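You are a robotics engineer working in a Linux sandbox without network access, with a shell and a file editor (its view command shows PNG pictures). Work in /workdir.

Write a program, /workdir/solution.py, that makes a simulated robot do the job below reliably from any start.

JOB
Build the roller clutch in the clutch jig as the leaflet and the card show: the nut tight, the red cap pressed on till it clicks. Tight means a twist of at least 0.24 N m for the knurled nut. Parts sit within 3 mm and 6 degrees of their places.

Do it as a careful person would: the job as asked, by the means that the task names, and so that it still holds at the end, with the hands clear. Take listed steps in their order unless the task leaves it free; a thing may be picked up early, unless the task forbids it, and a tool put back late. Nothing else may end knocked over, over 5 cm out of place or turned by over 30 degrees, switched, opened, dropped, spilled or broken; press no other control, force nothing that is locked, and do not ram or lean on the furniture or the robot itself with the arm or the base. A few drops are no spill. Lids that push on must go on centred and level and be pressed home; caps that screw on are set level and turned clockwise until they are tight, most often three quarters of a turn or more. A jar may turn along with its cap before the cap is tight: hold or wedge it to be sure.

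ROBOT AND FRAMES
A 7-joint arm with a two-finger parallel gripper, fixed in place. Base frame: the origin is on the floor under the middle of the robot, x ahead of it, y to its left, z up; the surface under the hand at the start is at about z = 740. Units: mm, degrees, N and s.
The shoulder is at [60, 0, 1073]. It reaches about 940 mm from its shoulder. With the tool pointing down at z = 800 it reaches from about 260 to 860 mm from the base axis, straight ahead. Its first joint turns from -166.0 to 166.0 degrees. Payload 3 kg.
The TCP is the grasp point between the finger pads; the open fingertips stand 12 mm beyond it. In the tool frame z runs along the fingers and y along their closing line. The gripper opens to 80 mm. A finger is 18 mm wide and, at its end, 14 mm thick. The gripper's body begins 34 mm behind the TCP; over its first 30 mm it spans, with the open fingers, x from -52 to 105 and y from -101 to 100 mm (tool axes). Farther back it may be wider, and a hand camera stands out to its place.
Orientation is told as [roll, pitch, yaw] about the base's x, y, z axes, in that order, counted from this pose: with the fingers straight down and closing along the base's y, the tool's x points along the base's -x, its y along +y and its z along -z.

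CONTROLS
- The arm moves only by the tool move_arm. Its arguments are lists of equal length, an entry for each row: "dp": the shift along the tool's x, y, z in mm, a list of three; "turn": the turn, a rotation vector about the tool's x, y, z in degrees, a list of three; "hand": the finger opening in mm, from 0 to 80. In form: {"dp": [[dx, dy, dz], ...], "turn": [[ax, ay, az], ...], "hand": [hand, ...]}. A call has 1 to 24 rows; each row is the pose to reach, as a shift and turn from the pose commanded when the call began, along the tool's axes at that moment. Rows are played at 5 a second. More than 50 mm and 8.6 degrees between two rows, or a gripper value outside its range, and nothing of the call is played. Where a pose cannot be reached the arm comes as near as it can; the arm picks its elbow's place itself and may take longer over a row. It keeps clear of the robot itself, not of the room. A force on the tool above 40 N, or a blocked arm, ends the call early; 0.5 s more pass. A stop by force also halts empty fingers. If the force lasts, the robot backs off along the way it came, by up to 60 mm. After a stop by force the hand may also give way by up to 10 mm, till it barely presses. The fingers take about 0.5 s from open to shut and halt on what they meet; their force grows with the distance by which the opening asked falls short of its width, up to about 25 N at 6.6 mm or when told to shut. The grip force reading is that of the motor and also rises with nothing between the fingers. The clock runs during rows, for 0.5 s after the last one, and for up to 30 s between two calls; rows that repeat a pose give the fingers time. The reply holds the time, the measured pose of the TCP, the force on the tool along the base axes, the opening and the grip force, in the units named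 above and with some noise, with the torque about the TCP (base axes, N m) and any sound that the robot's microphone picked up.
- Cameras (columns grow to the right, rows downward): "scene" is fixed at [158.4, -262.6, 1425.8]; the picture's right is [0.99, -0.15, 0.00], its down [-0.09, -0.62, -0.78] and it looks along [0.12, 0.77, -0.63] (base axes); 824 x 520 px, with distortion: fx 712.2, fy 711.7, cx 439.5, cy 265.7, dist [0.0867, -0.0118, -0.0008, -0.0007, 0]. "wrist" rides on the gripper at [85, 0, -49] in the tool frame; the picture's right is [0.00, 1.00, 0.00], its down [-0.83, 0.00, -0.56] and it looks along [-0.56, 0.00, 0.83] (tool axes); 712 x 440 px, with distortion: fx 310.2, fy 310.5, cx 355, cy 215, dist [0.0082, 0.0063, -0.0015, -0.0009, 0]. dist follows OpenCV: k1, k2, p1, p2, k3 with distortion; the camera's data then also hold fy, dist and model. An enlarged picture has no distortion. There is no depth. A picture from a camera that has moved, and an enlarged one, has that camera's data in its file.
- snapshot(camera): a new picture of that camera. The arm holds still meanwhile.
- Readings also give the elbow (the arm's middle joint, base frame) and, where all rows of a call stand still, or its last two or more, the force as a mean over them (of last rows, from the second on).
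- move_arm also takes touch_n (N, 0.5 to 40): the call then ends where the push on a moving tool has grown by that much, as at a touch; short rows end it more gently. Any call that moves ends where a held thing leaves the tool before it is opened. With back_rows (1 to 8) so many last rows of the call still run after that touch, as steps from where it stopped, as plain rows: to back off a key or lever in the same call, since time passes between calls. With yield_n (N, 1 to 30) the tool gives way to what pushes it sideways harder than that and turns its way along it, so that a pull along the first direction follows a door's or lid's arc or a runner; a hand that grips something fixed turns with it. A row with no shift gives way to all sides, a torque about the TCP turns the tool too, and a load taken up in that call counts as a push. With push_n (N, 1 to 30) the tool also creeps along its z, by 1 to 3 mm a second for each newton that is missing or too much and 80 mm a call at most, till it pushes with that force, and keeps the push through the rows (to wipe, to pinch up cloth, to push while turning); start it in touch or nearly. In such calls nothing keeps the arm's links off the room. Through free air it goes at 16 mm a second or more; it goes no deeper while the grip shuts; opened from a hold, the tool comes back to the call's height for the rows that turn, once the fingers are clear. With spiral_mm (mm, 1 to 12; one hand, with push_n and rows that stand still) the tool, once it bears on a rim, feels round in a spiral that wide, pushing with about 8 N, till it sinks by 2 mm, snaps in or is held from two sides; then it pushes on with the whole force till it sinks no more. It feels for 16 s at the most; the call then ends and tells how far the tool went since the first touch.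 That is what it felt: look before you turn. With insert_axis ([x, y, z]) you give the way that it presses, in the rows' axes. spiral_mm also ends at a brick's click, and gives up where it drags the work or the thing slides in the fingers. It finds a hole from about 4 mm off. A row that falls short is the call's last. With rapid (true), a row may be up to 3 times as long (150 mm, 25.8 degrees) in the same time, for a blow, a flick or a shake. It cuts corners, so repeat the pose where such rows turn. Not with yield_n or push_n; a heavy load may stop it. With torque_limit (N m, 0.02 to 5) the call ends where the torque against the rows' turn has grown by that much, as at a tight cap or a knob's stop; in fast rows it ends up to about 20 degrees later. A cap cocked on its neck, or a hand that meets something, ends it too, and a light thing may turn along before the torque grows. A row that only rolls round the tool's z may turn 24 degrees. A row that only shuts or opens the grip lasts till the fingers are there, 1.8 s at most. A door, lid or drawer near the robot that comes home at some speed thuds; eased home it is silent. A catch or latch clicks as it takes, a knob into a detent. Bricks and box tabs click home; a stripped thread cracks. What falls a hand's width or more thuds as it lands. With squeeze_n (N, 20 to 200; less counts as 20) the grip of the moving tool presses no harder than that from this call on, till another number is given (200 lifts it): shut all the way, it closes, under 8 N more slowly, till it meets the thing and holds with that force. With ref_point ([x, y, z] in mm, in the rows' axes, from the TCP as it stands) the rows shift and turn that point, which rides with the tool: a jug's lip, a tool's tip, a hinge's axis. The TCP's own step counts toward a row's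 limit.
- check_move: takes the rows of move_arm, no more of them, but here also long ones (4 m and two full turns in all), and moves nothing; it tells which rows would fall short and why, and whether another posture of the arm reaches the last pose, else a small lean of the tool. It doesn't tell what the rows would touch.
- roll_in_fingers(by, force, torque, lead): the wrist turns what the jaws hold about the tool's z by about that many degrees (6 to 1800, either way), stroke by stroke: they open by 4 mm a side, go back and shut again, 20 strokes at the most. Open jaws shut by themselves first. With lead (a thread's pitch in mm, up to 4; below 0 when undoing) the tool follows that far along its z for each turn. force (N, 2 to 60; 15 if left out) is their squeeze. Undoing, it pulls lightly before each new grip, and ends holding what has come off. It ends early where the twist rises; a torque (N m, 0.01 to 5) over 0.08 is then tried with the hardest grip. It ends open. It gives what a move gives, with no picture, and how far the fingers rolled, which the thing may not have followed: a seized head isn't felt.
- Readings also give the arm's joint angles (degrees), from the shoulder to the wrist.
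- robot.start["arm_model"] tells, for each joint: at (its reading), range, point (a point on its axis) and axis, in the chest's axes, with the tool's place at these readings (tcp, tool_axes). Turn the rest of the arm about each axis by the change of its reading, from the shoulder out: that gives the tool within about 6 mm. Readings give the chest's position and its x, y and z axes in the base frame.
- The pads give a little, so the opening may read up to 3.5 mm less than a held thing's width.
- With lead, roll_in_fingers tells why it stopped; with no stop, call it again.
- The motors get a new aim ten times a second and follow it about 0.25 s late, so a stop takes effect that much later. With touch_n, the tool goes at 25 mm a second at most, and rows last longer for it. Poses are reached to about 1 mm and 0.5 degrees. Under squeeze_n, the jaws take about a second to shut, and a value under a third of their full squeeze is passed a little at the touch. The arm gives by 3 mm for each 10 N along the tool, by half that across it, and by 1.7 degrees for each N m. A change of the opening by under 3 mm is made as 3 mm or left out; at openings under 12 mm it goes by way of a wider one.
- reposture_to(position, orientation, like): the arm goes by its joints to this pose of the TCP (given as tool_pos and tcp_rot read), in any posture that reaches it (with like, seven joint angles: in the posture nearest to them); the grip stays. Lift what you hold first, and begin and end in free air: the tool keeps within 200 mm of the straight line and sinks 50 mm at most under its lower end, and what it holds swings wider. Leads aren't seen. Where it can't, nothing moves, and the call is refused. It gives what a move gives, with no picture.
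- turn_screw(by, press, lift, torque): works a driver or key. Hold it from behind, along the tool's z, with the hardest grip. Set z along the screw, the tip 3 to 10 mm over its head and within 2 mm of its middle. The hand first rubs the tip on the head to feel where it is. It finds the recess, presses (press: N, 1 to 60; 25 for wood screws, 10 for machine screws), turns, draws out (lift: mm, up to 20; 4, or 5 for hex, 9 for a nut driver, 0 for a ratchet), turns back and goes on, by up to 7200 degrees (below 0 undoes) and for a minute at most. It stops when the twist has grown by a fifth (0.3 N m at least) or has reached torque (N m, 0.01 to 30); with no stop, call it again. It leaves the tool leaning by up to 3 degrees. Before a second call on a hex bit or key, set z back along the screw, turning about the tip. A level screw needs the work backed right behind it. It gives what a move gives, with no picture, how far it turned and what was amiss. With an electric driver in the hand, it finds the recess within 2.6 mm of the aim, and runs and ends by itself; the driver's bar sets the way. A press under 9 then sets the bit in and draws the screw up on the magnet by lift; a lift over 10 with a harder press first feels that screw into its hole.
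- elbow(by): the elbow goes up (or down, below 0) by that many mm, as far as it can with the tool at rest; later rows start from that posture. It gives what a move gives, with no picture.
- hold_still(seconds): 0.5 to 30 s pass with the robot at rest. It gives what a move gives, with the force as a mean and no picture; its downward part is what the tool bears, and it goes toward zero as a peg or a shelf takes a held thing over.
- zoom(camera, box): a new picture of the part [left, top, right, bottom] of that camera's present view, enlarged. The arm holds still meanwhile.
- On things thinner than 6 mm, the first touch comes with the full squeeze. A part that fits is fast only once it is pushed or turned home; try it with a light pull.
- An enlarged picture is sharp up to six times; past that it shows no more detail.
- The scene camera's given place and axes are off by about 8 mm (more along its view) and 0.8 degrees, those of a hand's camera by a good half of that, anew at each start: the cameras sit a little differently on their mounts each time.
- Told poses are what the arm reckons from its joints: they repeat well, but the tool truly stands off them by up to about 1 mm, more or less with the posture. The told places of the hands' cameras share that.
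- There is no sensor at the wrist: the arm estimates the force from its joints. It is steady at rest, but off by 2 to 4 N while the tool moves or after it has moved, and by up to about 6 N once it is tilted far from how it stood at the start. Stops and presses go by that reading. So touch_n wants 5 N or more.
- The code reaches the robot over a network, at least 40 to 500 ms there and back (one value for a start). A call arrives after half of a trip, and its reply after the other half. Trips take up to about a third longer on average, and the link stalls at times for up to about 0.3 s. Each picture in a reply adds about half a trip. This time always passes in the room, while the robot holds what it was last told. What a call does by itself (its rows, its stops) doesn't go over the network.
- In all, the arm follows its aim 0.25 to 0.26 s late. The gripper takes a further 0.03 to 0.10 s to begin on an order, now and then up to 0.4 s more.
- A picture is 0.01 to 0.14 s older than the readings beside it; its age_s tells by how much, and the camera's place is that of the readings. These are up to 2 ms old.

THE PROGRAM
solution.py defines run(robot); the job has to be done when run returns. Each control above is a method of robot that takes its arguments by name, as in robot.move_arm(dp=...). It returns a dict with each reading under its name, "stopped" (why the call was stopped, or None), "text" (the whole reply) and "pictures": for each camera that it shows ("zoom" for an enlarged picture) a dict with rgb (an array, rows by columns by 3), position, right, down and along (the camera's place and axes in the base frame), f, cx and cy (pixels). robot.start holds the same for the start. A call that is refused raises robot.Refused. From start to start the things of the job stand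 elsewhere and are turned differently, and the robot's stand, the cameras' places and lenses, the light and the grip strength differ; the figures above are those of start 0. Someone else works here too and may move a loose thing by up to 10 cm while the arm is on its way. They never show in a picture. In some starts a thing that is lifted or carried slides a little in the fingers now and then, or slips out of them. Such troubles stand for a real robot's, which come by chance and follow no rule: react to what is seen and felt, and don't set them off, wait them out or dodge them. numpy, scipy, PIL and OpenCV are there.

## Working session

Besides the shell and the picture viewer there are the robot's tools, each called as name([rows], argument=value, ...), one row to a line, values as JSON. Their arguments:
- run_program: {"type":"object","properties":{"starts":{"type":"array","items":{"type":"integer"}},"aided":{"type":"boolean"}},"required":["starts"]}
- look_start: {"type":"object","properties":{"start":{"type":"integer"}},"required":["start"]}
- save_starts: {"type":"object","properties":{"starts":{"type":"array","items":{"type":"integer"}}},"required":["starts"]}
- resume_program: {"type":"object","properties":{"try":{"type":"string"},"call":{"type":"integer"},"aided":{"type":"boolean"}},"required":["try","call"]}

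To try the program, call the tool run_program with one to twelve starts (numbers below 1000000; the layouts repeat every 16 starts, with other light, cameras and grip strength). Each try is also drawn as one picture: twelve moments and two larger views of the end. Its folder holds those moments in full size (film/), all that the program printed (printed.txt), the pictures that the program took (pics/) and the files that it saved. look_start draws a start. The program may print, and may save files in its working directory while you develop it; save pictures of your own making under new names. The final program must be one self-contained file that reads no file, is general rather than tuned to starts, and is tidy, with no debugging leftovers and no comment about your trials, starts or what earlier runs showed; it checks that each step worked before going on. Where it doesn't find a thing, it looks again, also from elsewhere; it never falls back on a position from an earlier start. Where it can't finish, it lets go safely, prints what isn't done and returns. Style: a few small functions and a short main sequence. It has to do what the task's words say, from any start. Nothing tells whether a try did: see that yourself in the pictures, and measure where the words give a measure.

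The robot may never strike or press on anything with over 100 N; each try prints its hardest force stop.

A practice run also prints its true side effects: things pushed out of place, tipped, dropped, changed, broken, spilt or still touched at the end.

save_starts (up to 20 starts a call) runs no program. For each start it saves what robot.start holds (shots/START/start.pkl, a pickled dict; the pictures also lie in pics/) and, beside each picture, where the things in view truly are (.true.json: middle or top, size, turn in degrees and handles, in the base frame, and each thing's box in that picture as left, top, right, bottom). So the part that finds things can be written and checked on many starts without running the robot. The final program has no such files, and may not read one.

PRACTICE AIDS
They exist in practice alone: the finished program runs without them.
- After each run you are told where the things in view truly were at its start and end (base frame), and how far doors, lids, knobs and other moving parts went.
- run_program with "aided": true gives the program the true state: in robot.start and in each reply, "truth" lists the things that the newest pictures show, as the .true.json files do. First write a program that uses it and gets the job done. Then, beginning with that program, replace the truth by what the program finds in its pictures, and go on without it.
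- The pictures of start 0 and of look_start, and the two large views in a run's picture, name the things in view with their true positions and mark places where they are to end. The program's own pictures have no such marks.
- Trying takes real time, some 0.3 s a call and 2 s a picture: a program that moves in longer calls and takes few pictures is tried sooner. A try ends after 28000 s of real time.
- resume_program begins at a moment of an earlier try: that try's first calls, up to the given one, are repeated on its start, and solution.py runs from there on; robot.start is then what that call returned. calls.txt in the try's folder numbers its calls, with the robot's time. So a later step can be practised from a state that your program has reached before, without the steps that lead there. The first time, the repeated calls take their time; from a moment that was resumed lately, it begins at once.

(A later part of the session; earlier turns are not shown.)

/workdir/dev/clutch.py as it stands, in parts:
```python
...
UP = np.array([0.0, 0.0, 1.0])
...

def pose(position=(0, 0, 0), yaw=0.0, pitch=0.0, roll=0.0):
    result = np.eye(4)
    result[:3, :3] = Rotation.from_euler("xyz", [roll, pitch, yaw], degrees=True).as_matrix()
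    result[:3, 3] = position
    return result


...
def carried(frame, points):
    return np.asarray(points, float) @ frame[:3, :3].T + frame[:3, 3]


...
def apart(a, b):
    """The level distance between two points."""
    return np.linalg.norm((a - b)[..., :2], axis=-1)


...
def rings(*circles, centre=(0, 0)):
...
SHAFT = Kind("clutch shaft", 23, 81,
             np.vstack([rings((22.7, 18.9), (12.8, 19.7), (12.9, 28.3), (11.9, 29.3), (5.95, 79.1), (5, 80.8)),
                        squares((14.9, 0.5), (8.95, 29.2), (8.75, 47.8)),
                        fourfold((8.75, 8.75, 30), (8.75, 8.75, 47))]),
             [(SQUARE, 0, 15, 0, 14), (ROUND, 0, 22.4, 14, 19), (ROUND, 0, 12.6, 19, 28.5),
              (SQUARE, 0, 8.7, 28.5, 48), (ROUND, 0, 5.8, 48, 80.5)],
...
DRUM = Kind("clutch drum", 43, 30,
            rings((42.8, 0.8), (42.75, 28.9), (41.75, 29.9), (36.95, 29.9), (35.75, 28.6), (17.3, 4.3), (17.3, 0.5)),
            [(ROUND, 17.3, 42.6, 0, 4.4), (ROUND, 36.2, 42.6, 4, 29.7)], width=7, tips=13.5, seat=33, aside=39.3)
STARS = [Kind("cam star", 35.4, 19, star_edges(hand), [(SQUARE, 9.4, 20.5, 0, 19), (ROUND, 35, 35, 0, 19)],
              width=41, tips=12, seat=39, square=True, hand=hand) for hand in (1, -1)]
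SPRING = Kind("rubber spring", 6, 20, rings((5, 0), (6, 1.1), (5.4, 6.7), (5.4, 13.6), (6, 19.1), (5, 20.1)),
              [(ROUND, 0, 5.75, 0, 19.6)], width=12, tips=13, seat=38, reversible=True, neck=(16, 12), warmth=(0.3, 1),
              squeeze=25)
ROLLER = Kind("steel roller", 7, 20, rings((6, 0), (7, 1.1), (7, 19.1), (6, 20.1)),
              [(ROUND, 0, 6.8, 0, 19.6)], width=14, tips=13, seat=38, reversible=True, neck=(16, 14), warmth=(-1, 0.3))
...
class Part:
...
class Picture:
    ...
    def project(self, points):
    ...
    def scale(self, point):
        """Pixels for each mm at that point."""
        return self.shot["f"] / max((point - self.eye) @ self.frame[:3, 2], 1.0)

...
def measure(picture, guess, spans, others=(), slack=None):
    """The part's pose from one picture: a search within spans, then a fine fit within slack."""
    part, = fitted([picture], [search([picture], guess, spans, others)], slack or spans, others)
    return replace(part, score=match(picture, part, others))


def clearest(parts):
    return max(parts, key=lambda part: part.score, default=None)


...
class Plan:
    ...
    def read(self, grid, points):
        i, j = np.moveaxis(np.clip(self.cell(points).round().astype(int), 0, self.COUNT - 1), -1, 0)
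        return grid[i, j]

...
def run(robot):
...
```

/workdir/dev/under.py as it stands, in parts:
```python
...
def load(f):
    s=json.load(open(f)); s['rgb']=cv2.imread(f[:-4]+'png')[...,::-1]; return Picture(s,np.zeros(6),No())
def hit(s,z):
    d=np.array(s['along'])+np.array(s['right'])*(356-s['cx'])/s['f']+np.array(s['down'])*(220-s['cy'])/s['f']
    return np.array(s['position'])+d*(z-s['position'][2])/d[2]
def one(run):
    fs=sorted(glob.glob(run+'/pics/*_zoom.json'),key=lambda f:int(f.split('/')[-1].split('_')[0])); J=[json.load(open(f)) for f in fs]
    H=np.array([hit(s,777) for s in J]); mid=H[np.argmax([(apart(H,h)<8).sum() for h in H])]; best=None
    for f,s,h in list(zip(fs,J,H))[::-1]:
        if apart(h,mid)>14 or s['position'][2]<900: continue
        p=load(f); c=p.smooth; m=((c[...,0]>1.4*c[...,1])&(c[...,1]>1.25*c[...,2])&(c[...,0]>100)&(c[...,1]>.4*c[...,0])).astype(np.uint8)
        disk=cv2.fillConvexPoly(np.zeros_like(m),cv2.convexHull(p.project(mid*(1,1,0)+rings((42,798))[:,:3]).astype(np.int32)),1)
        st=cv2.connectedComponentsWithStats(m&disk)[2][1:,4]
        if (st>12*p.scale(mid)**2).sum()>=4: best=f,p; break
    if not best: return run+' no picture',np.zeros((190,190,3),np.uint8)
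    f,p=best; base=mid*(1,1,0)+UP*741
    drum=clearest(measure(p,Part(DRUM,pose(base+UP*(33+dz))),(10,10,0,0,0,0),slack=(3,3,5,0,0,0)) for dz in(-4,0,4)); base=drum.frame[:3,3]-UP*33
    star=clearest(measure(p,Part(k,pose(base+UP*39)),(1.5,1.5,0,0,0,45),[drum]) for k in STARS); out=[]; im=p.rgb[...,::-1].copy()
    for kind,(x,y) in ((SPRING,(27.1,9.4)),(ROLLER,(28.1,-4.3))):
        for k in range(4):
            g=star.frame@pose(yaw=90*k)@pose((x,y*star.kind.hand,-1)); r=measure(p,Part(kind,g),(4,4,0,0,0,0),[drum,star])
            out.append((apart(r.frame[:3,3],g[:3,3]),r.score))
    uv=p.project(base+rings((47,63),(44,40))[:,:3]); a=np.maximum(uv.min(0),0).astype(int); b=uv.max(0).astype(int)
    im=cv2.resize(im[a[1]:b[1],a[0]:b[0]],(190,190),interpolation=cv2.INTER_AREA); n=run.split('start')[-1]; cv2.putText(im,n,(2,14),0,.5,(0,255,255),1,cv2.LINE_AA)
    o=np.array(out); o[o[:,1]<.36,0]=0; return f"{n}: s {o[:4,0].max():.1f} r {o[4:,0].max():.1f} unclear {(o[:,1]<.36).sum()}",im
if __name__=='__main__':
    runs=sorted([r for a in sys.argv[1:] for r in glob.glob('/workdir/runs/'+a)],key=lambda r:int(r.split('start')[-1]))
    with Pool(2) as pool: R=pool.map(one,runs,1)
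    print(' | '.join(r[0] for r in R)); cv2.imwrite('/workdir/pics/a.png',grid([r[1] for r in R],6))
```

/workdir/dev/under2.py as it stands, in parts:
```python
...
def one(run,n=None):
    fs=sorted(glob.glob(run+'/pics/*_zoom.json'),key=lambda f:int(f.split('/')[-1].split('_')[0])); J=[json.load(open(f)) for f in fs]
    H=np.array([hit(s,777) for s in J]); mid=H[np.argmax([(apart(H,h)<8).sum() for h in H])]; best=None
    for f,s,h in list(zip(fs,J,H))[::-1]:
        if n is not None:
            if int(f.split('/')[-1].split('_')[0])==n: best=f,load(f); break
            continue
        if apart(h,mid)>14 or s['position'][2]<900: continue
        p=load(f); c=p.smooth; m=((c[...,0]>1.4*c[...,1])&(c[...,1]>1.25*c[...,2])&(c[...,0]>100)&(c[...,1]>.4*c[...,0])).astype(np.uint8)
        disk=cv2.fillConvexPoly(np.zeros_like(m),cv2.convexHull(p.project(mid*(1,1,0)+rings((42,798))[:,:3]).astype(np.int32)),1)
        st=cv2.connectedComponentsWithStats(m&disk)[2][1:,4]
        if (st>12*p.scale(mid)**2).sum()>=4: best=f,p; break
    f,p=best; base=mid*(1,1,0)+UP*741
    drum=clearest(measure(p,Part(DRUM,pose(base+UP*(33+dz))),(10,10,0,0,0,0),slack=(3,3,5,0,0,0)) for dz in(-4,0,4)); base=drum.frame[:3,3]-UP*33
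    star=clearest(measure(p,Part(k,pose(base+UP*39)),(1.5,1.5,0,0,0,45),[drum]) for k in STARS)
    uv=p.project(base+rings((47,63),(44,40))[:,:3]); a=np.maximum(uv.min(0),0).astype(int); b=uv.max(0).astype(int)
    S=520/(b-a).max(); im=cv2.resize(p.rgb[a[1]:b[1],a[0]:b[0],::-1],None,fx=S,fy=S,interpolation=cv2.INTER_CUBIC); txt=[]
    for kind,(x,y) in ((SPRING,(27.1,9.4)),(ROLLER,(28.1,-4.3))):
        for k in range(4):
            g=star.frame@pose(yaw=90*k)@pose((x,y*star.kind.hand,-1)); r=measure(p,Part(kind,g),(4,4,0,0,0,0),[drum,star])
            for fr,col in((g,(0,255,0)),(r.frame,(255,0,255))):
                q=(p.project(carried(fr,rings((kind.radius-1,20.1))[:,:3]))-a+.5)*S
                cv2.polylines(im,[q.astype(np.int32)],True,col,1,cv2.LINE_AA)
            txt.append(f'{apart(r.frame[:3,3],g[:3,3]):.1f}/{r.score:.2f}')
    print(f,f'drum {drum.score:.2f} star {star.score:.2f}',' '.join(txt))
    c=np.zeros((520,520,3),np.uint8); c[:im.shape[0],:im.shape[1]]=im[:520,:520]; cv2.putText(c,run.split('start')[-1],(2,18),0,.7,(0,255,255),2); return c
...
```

```bash
cd /workdir; cd dev; cat > under3.py <<'E'
"""springs and rollers in the last inspection before the cover: python3 under3.py 'runs glob'"""
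import sys,glob,json
from clutch import *
from under import load,hit
from multiprocessing import Pool
def one(run):
    fs=sorted(glob.glob(run+'/pics/*_zoom.json')); J=[json.load(open(f)) for f in fs]
    H=np.array([hit(s,777) for s in J]); mid=H[np.argmax([(apart(H,h)<8).sum() for h in H])]
    for f,s,h in list(zip(fs,J,H))[::-1]:
        if apart(h,mid)>45 or s['position'][2]<932: continue
        p=load(f); c=p.smooth; m=((c[...,0]>1.4*c[...,1])&(c[...,1]>1.25*c[...,2])&(c[...,0]>100)&(c[...,1]>.4*c[...,0])).astype(np.uint8)
        disk=cv2.fillConvexPoly(np.zeros_like(m),cv2.convexHull(p.project(mid*(1,1,0)+rings((42,798))[:,:3]).astype(np.int32)),1)
        if (cv2.connectedComponentsWithStats(m&disk)[2][1:,4]>20*p.scale(mid)**2).sum()>=3: break
    base=mid*(1,1,0)+UP*741
    drum=clearest(measure(p,Part(DRUM,pose(base+UP*(33+dz))),(12,12,0,0,0,0),slack=(3,3,5,0,0,0)) for dz in(-9,-6,-3,0,3,6,9))
    drum=measure(p,drum,(1.5,1.5,2,0,0,0),slack=(2,2,4,1,1,0))
    star=clearest(measure(p,Part(k,drum.frame@pose(UP*6)),(1.5,1.5,0,0,0,45),[drum],slack=(1,1,1,0,0,3)) for k in STARS)
    shaft=Part(SHAFT,star.frame@pose(UP*-29))
    uv=p.project(carried(drum.frame,rings((45,30),(43,12))[:,:3])); a=np.maximum(uv.min(0),0).astype(int); b=uv.max(0).astype(int)
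    S=380/(b-a).max(); im=cv2.resize(p.rgb[a[1]:b[1],a[0]:b[0],::-1],None,fx=S,fy=S,interpolation=cv2.INTER_CUBIC); out=[]
    for kind,(x,y) in ((SPRING,(27.1,9.4)),(ROLLER,(28.1,-4.3))):
        for k in range(4):
            g=star.frame@pose(yaw=90*k)@pose((x,y*star.kind.hand,-1)); r=measure(p,Part(kind,g),(2,5,0,0,0,0),[drum,star,shaft])
            q=(p.project(carried(g,rings((kind.radius-1,20.1))[:,:3]))-a+.5)*S; cv2.polylines(im,[q.astype(np.int32)],True,(0,255,0),1,cv2.LINE_AA)
            out.append(f'{apart(r.frame[:3,3],g[:3,3]):.1f}'+'?'*(r.score<.45))
    n=run.split('start')[-1]; c=np.zeros((340,380,3),np.uint8); im=im[:340,:380]; c[:im.shape[0],:im.shape[1]]=im; cv2.putText(c,n,(2,18),0,.7,(0,255,255),2)
    return f"{n} pic {f.split('/')[-1][:3]} drum {drum.score:.2f} star {star.score:.2f} "+' '.join(out),c
if __name__=='__main__':
    with Pool(2) as pool: R=pool.map(one,sorted(glob.glob('/workdir/runs/'+sys.argv[1])),1)
    print('\n'.join(r[0] for r in R)); ims=[r[1] for r in R]
    cv2.imwrite('/workdir/pics/a.png',np.vstack([np.hstack(ims[i:i+4]) for i in range(0,len(ims),4)]))
E
python3 under3.py '089_*'; cd ..; python3 - <<'E'
import glob
for s in range(142,154):
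    ns=sorted((int(f.split('/')[-1][:3]),f.split('_')[-1][:-4]) for f in glob.glob(f'/workdir/runs/089_start{s}/pics/*.png'))
    print(s,[(n,n-ns[i-1][0]) for i,(n,k) in enumerate(ns) if k=='wrist' and n>60],end='; ')
E
```

```text
142 pic 293 drum 0.66 star 0.51 0.9 0.8 1.0 0.6 1.1 1.8 0.5 0.7
143 pic 307 drum 0.64 star 0.53 1.7 0.7 0.7 1.3 1.3 0.6 0.7 0.7
144 pic 295 drum 0.60 star 0.52 1.2 0.7 0.7 1.3 0.6 0.3 0.8 0.4
145 pic 298 drum 0.64 star 0.52 1.2 0.6 0.5 1.4 1.7 1.1 1.7 0.3
146 pic 295 drum 0.67 star 0.55 1.2 1.5 1.0 2.2 1.3 1.7 1.2 1.7
147 pic 321 drum 0.69 star 0.57 1.2 0.4 0.6 1.3 0.6 0.2 0.9 0.9
148 pic 295 drum 0.67 star 0.59 2.2 0.9 1.0 1.9 2.0 1.3 0.6 1.1
149 pic 413 drum 0.67 star 0.56 1.2 1.4 1.5 1.2 0.4 1.9 1.0 1.1
150 pic 305 drum 0.71 star 0.59 1.5 1.3 0.6 1.5 0.7 1.3 0.3 1.0
151 pic 373 drum 0.67 star 0.56 0.5 0.9 1.3 1.7 0.6 1.4 0.6 0.4
152 pic 346 drum 0.67 star 0.53 1.1 0.8 1.6 1.9 1.8 1.8 0.9 1.4
153 pic 294 drum 0.63 star 0.51 0.5 1.2 0.6 1.4 1.4 0.6 2.5 0.3
142 []; 143 [(61, 3), (390, 4)]; 144 []; 145 []; 146 []; 147 [(228, 3)]; 148 []; 149 [(63, 3), (112, 4), (170, 8), (316, 7), (345, 17)]; 150 [(61, 3)]; 151 [(123, 3), (294, 8), (322, 16)]; 152 [(172, 3), (201, 15)]; 153 []; 
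```

View /workdir/pics/a.png

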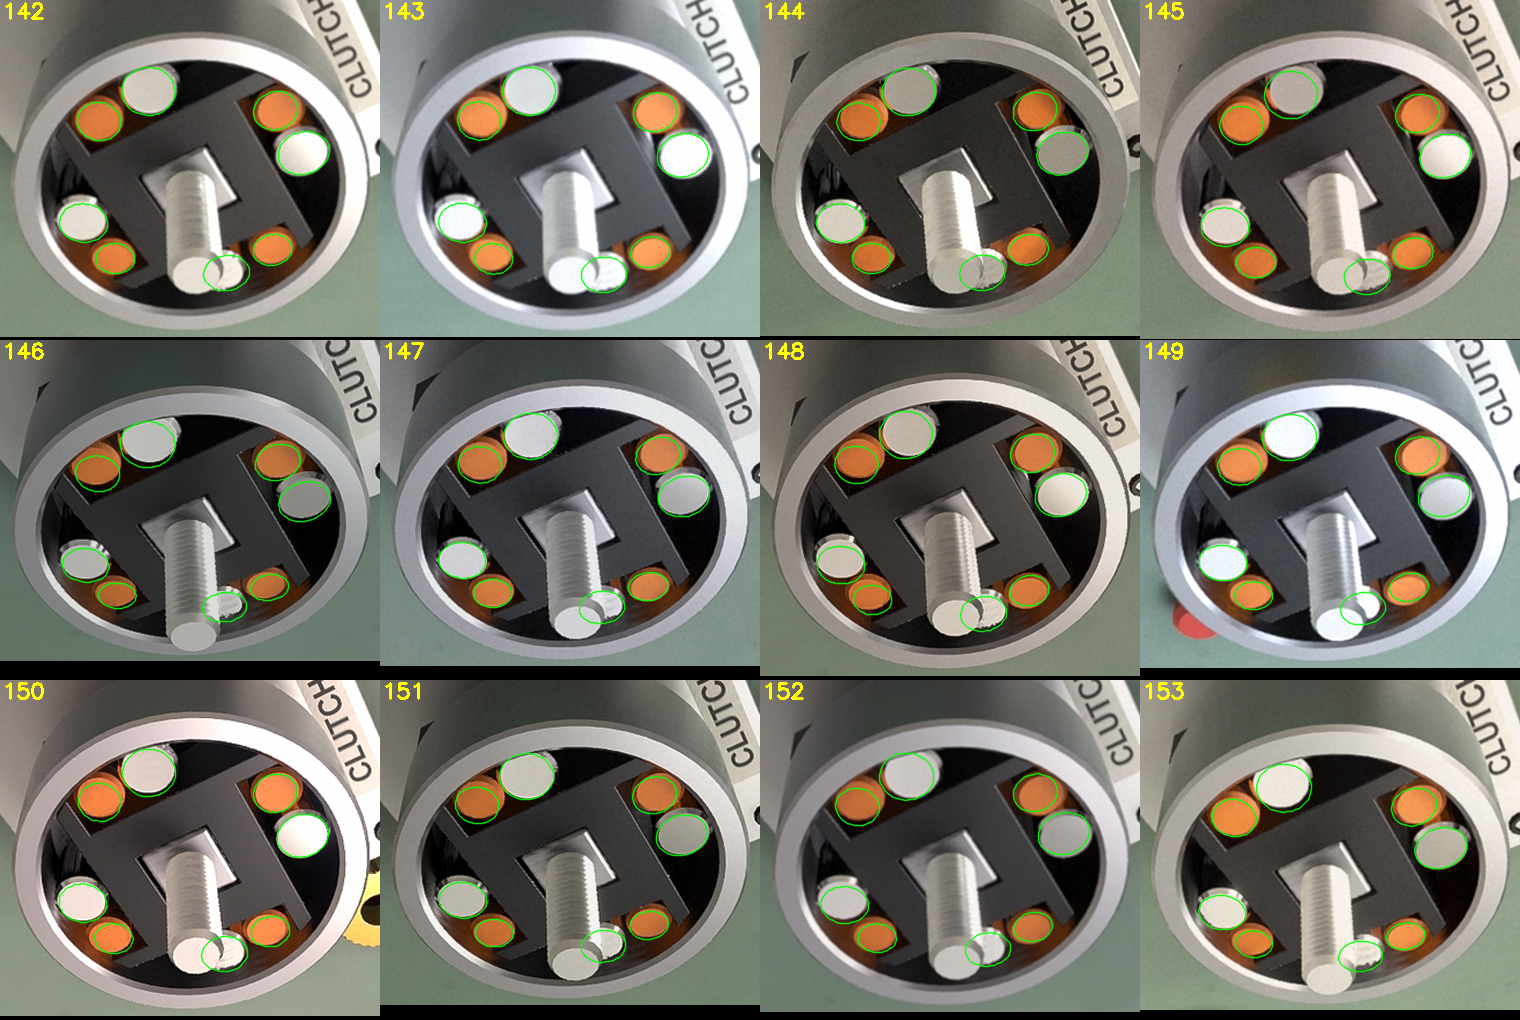

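```bash
cd /workdir; cmp solution.py dev_bak5/clutch.py && echo same; wc -l solution.py; python3 -c "import ast;ast.parse(open('solution.py').read());print('parses')"; grep -nE "open\(|pickle|truth|imwrite|np\.save|np\.load|start [0-9]+" solution.py | head; ls; ls -d */089* 2>/dev/null | head -20
```

```text
same
1479 solution.py
parses
dev
dev_bak1
dev_bak2
dev_bak3
dev_bak4
dev_bak5
final_solution.py
log.txt
pics
runs
shots
solution.py
start0
runs/089_start142
runs/089_start143
runs/089_start144
runs/089_start145
runs/089_start146
runs/089_start147
runs/089_start148
runs/089_start149
runs/089_start150
runs/089_start151
runs/089_start152
runs/089_start153
```

```bash
cd /workdir; for s in 145 149 151 152; do echo "=== $s"; ls runs/089_start$s; cat runs/089_start$s/printed.txt | head -30; done; grep -n -i -E "force|stop" runs/089_start145/calls.txt | head -30
```

```text
=== 145
calls.txt
film
film.png
pics
printed.txt
solution.py
The clutch is built: the nut is tight and the cap has clicked.
=== 149
calls.txt
film
film.png
pics
printed.txt
solution.py
The clutch is built: the nut is tight and the cap has clicked.
=== 151
calls.txt
film
film.png
pics
printed.txt
solution.py
The clutch is built: the nut is tight and the cap has clicked.
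=== 152
calls.txt
film
film.png
pics
printed.txt
solution.py
The clutch is built: the nut is tight and the cap has clicked.
```

```bash
cd /workdir; sed -n 1,60p solution.py; echo ...; tail -90 solution.py
```

```text
"""Builds the roller clutch in its jig.

The hand camera is calibrated on the jig. Each part is then found from above, measured by fitting
its edges, gripped, measured again in the fingers, set in by touch and inspected in its place.
Lengths are in mm and angles in degrees; a pose is a 4 x 4 matrix in the base frame.
"""
import contextlib
import copy
import itertools
from dataclasses import dataclass, replace
from functools import cached_property

import cv2
import numpy as np
from scipy import ndimage
from scipy.spatial.transform import Rotation

TABLE = 740.0                                   # nominal height of the bench
STAND = 275.0                                   # nothing on the bench is taller than this
CEILING = 1110.0                                # at this height the hand passes over everything
SHOULDER = np.array([60.0, 0.0, 1073.0])
FINGERTIP = 12.0                                # how far the fingertips stand beyond the TCP
HOVER = 18.0                                    # how far over its grip the hand takes a last look at a part
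LEANS = (0, 8, -8, 16, -16, 24, 32)             # pitches at which the hand still clears the bench
UP = np.array([0.0, 0.0, 1.0])


class Unfinished(Exception):
    """The job cannot go on; the text says why."""


class OutOfReach(Unfinished):
    """The hand cannot get to a place."""


class Dropped(Unfinished):
    """The held part has slipped out of the fingers."""


# ---------------------------------------------------------------- poses

def pose(position=(0, 0, 0), yaw=0.0, pitch=0.0, roll=0.0):
    result = np.eye(4)
    result[:3, :3] = Rotation.from_euler("xyz", [roll, pitch, yaw], degrees=True).as_matrix()
    result[:3, 3] = position
    return result


def tool_pose(position, yaw, pitch=0.0, roll=0.0):
    """The tool's pose for angles as the robot tells them: all zero is fingers down."""
    return pose(position, yaw, pitch, roll) @ np.diag([-1.0, 1.0, -1.0, 1.0])


def carried(frame, points):
    return np.asarray(points, float) @ frame[:3, :3].T + frame[:3, 3]


def shifted(frame, by):
    return pose(by) @ frame

...
    point = carried(bench.built(SHAFT)[0].frame, UP * (height + FINGERTIP - SHAFT.seat))
    return tool_pose(point, bearing(point) + 90)


def run_nut_down(bench):
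    arm, foot = bench.arm, NUT.seat
    for _ in range(12):
        arm.hop(over_axis(bench, foot + 2), hand=47)
        stopped = arm.call("roll_in_fingers", by=360, force=15, torque=0.3, lead=PITCH)
        foot = max(NUT_HOME, foot - PITCH * arm.reply.get("fingers rolled", 0) / 360)
        if stopped and foot < NUT_HOME + 2:
            return


def torque_nut(bench):
    """Turns the nut until the twist has twice risen to the limit. Returns whether it did."""
    arm, firm = bench.arm, 0
    for _ in range(16):
        arm.hop(over_axis(bench, NUT_HOME + 1.5), hand=47)
        arm.grip(0)
        firm += "torque" in (arm.move(*[arm.aim @ pose(yaw=2 * k) for k in range(1, 21)], torque_limit=0.36) or "")
        arm.grip(47)
        if firm == 2:
            return True
    return False


def tighten_nut(bench):
    arm = bench.arm
    bench.travel(over_axis(bench, 125), hand=47)
    review(bench, arm.close_up(bench.stack[0].point(1), 85))
    run_nut_down(bench)
    firm = torque_nut(bench)
    arm.move(over_axis(bench, 115))
    nut = bench.stack.pop()
    if not (inspect(bench, replace(nut, frame=shifted(nut.frame, UP * (NUT_HOME - NUT.seat)))) and firm):
        raise Unfinished("the nut is not tight")


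def press_cap(bench):
    arm = bench.arm
    bench.travel(over_axis(bench, 125), hand=0)
    for force in (15, 22, 30):
        arm.move(over_axis(bench, CAP.seat + CAP.height + 3), rest=1)
        arm.move(over_axis(bench, CAP.seat + CAP.height - 12), step=1.5, touch_n=force)
        if any("snap" in sound or "click" in sound for sound in arm.heard):
            return
    raise Unfinished("the cap did not click")


# ---------------------------------------------------------------- the job

def assemble(bench):
    bench.survey()
    for kind in SEQUENCE:
        bench.arm.heard.clear()
        build_in(bench, kind)
        if kind is NUT:
            tighten_nut(bench)
    press_cap(bench)


def give_up(bench, reason):
    """Tells what is left to do, and puts down what is in the fingers: on open ground, or else where it is."""
    left = [kind.name for kind in SEQUENCE[len(bench.stack) - 1:]]
    print(f"Not done: {reason}." + f" Not built in: {', '.join(left)}." * bool(left))
    arm = bench.arm
    with contextlib.suppress(Unfinished):
        if arm.held:
            set_down(bench)
    with contextlib.suppress(Unfinished):
        if arm.held:
            arm.move(shifted(arm.aim, UP * (bench.table - arm.aim[2, 3])), step=4, touch_n=6)
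            arm.release(12)


def run(robot):
    arm = Arm(robot)
    arm.unfold()
    jig = find_jig(arm)
    if not jig:
        print("Not done: the jig was not found, so nothing is built.")
        return
    bench = Bench(arm, jig)
    try:
        assemble(bench)
        print("The clutch is built: the nut is tight and the cap has clicked.")
    except (Unfinished, robot.Refused) as reason:
        give_up(bench, reason)
    arm.rise(bench.table + 220, step=25)
```

```bash
cd /workdir; head -5 runs/089_start145/calls.txt | cut -c1-300; wc -l runs/089_start1*/calls.txt; ls dev; tail -20 log.txt | cut -c1-300
```

```text
1 1.2 s move_arm
2 4.4 s reposture_to
3 7.1 s move_arm
4 7.2 s snapshot
5 7.8 s zoom
  344 runs/089_start142/calls.txt
  376 runs/089_start143/calls.txt
  350 runs/089_start144/calls.txt
  347 runs/089_start145/calls.txt
  357 runs/089_start146/calls.txt
  374 runs/089_start147/calls.txt
  349 runs/089_start148/calls.txt
  477 runs/089_start149/calls.txt
  355 runs/089_start150/calls.txt
  423 runs/089_start151/calls.txt
  405 runs/089_start152/calls.txt
  347 runs/089_start153/calls.txt
 4504 total
__pycache__
base.py
bays.py
baystat.py
bayx.py
build.sh
cal7.npy
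capx.py
clutch.py
drops.py
dropstat.py
dropx.py
ed.py
farx.py
fit.py
ft.py
g.py
harness.py
kin.py
lg.py
log.txt
lowers.py
mech.py
p1_shapes.py
p2_vision.py
p3_arm.py
p4_bench.py
p5_find_calib.py
p6_bench.py
p7_job.py
rel.py
sheet.py
strays.py
strayx.py
t1.py
t10.py
t11.py
t12.py
t13.py
t14.py
t15.py
t16.py
t17.py
t2.py
t3.py
t4.py
t5.py
t6.py
t7.py
t8.py
t9.py
under.py
under2.py
under3.py
watch.py
```

View /workdir/runs/089_start149/film.png

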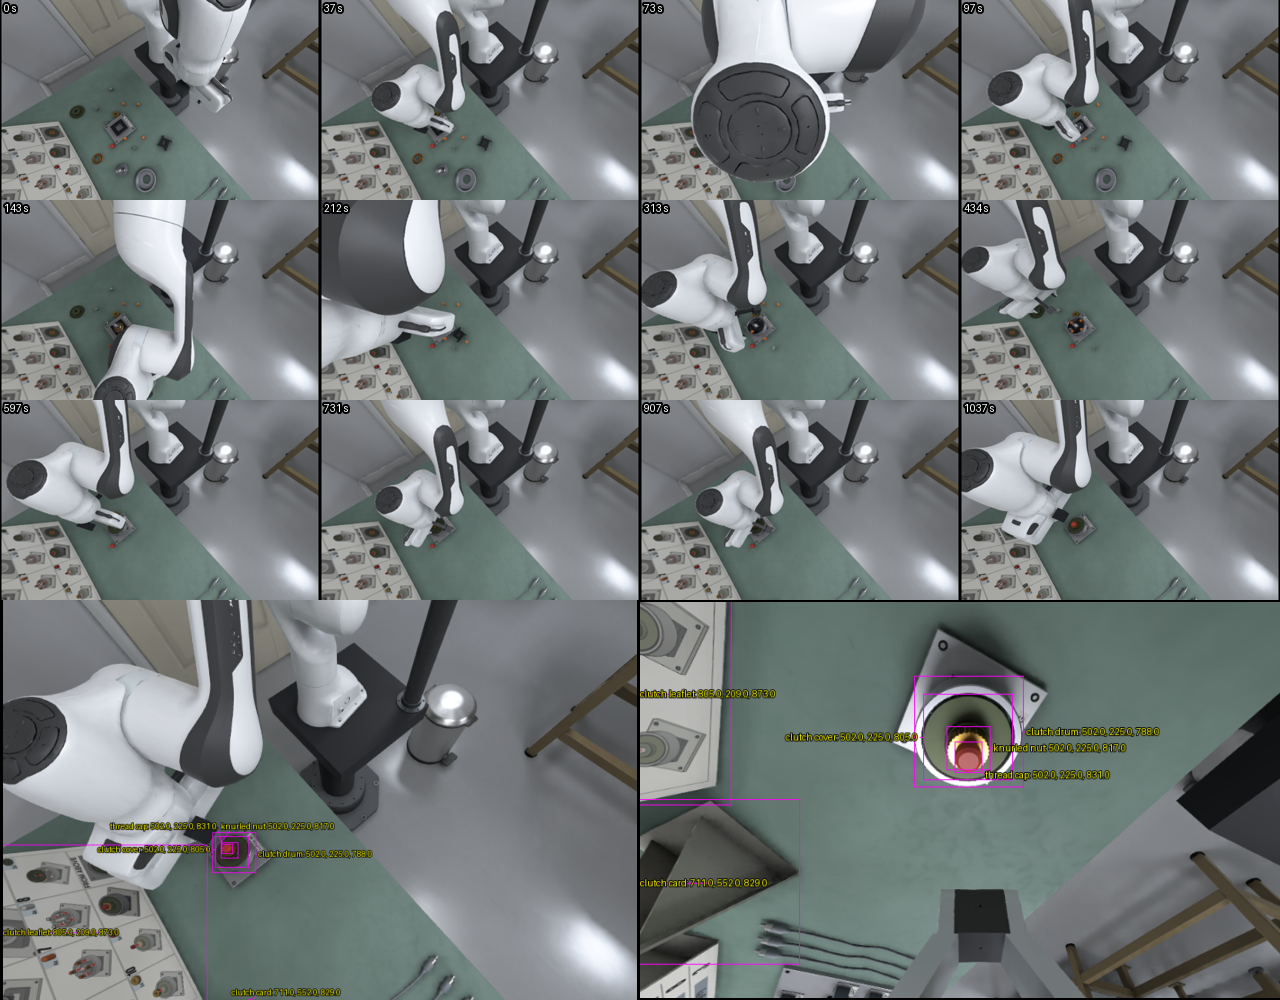

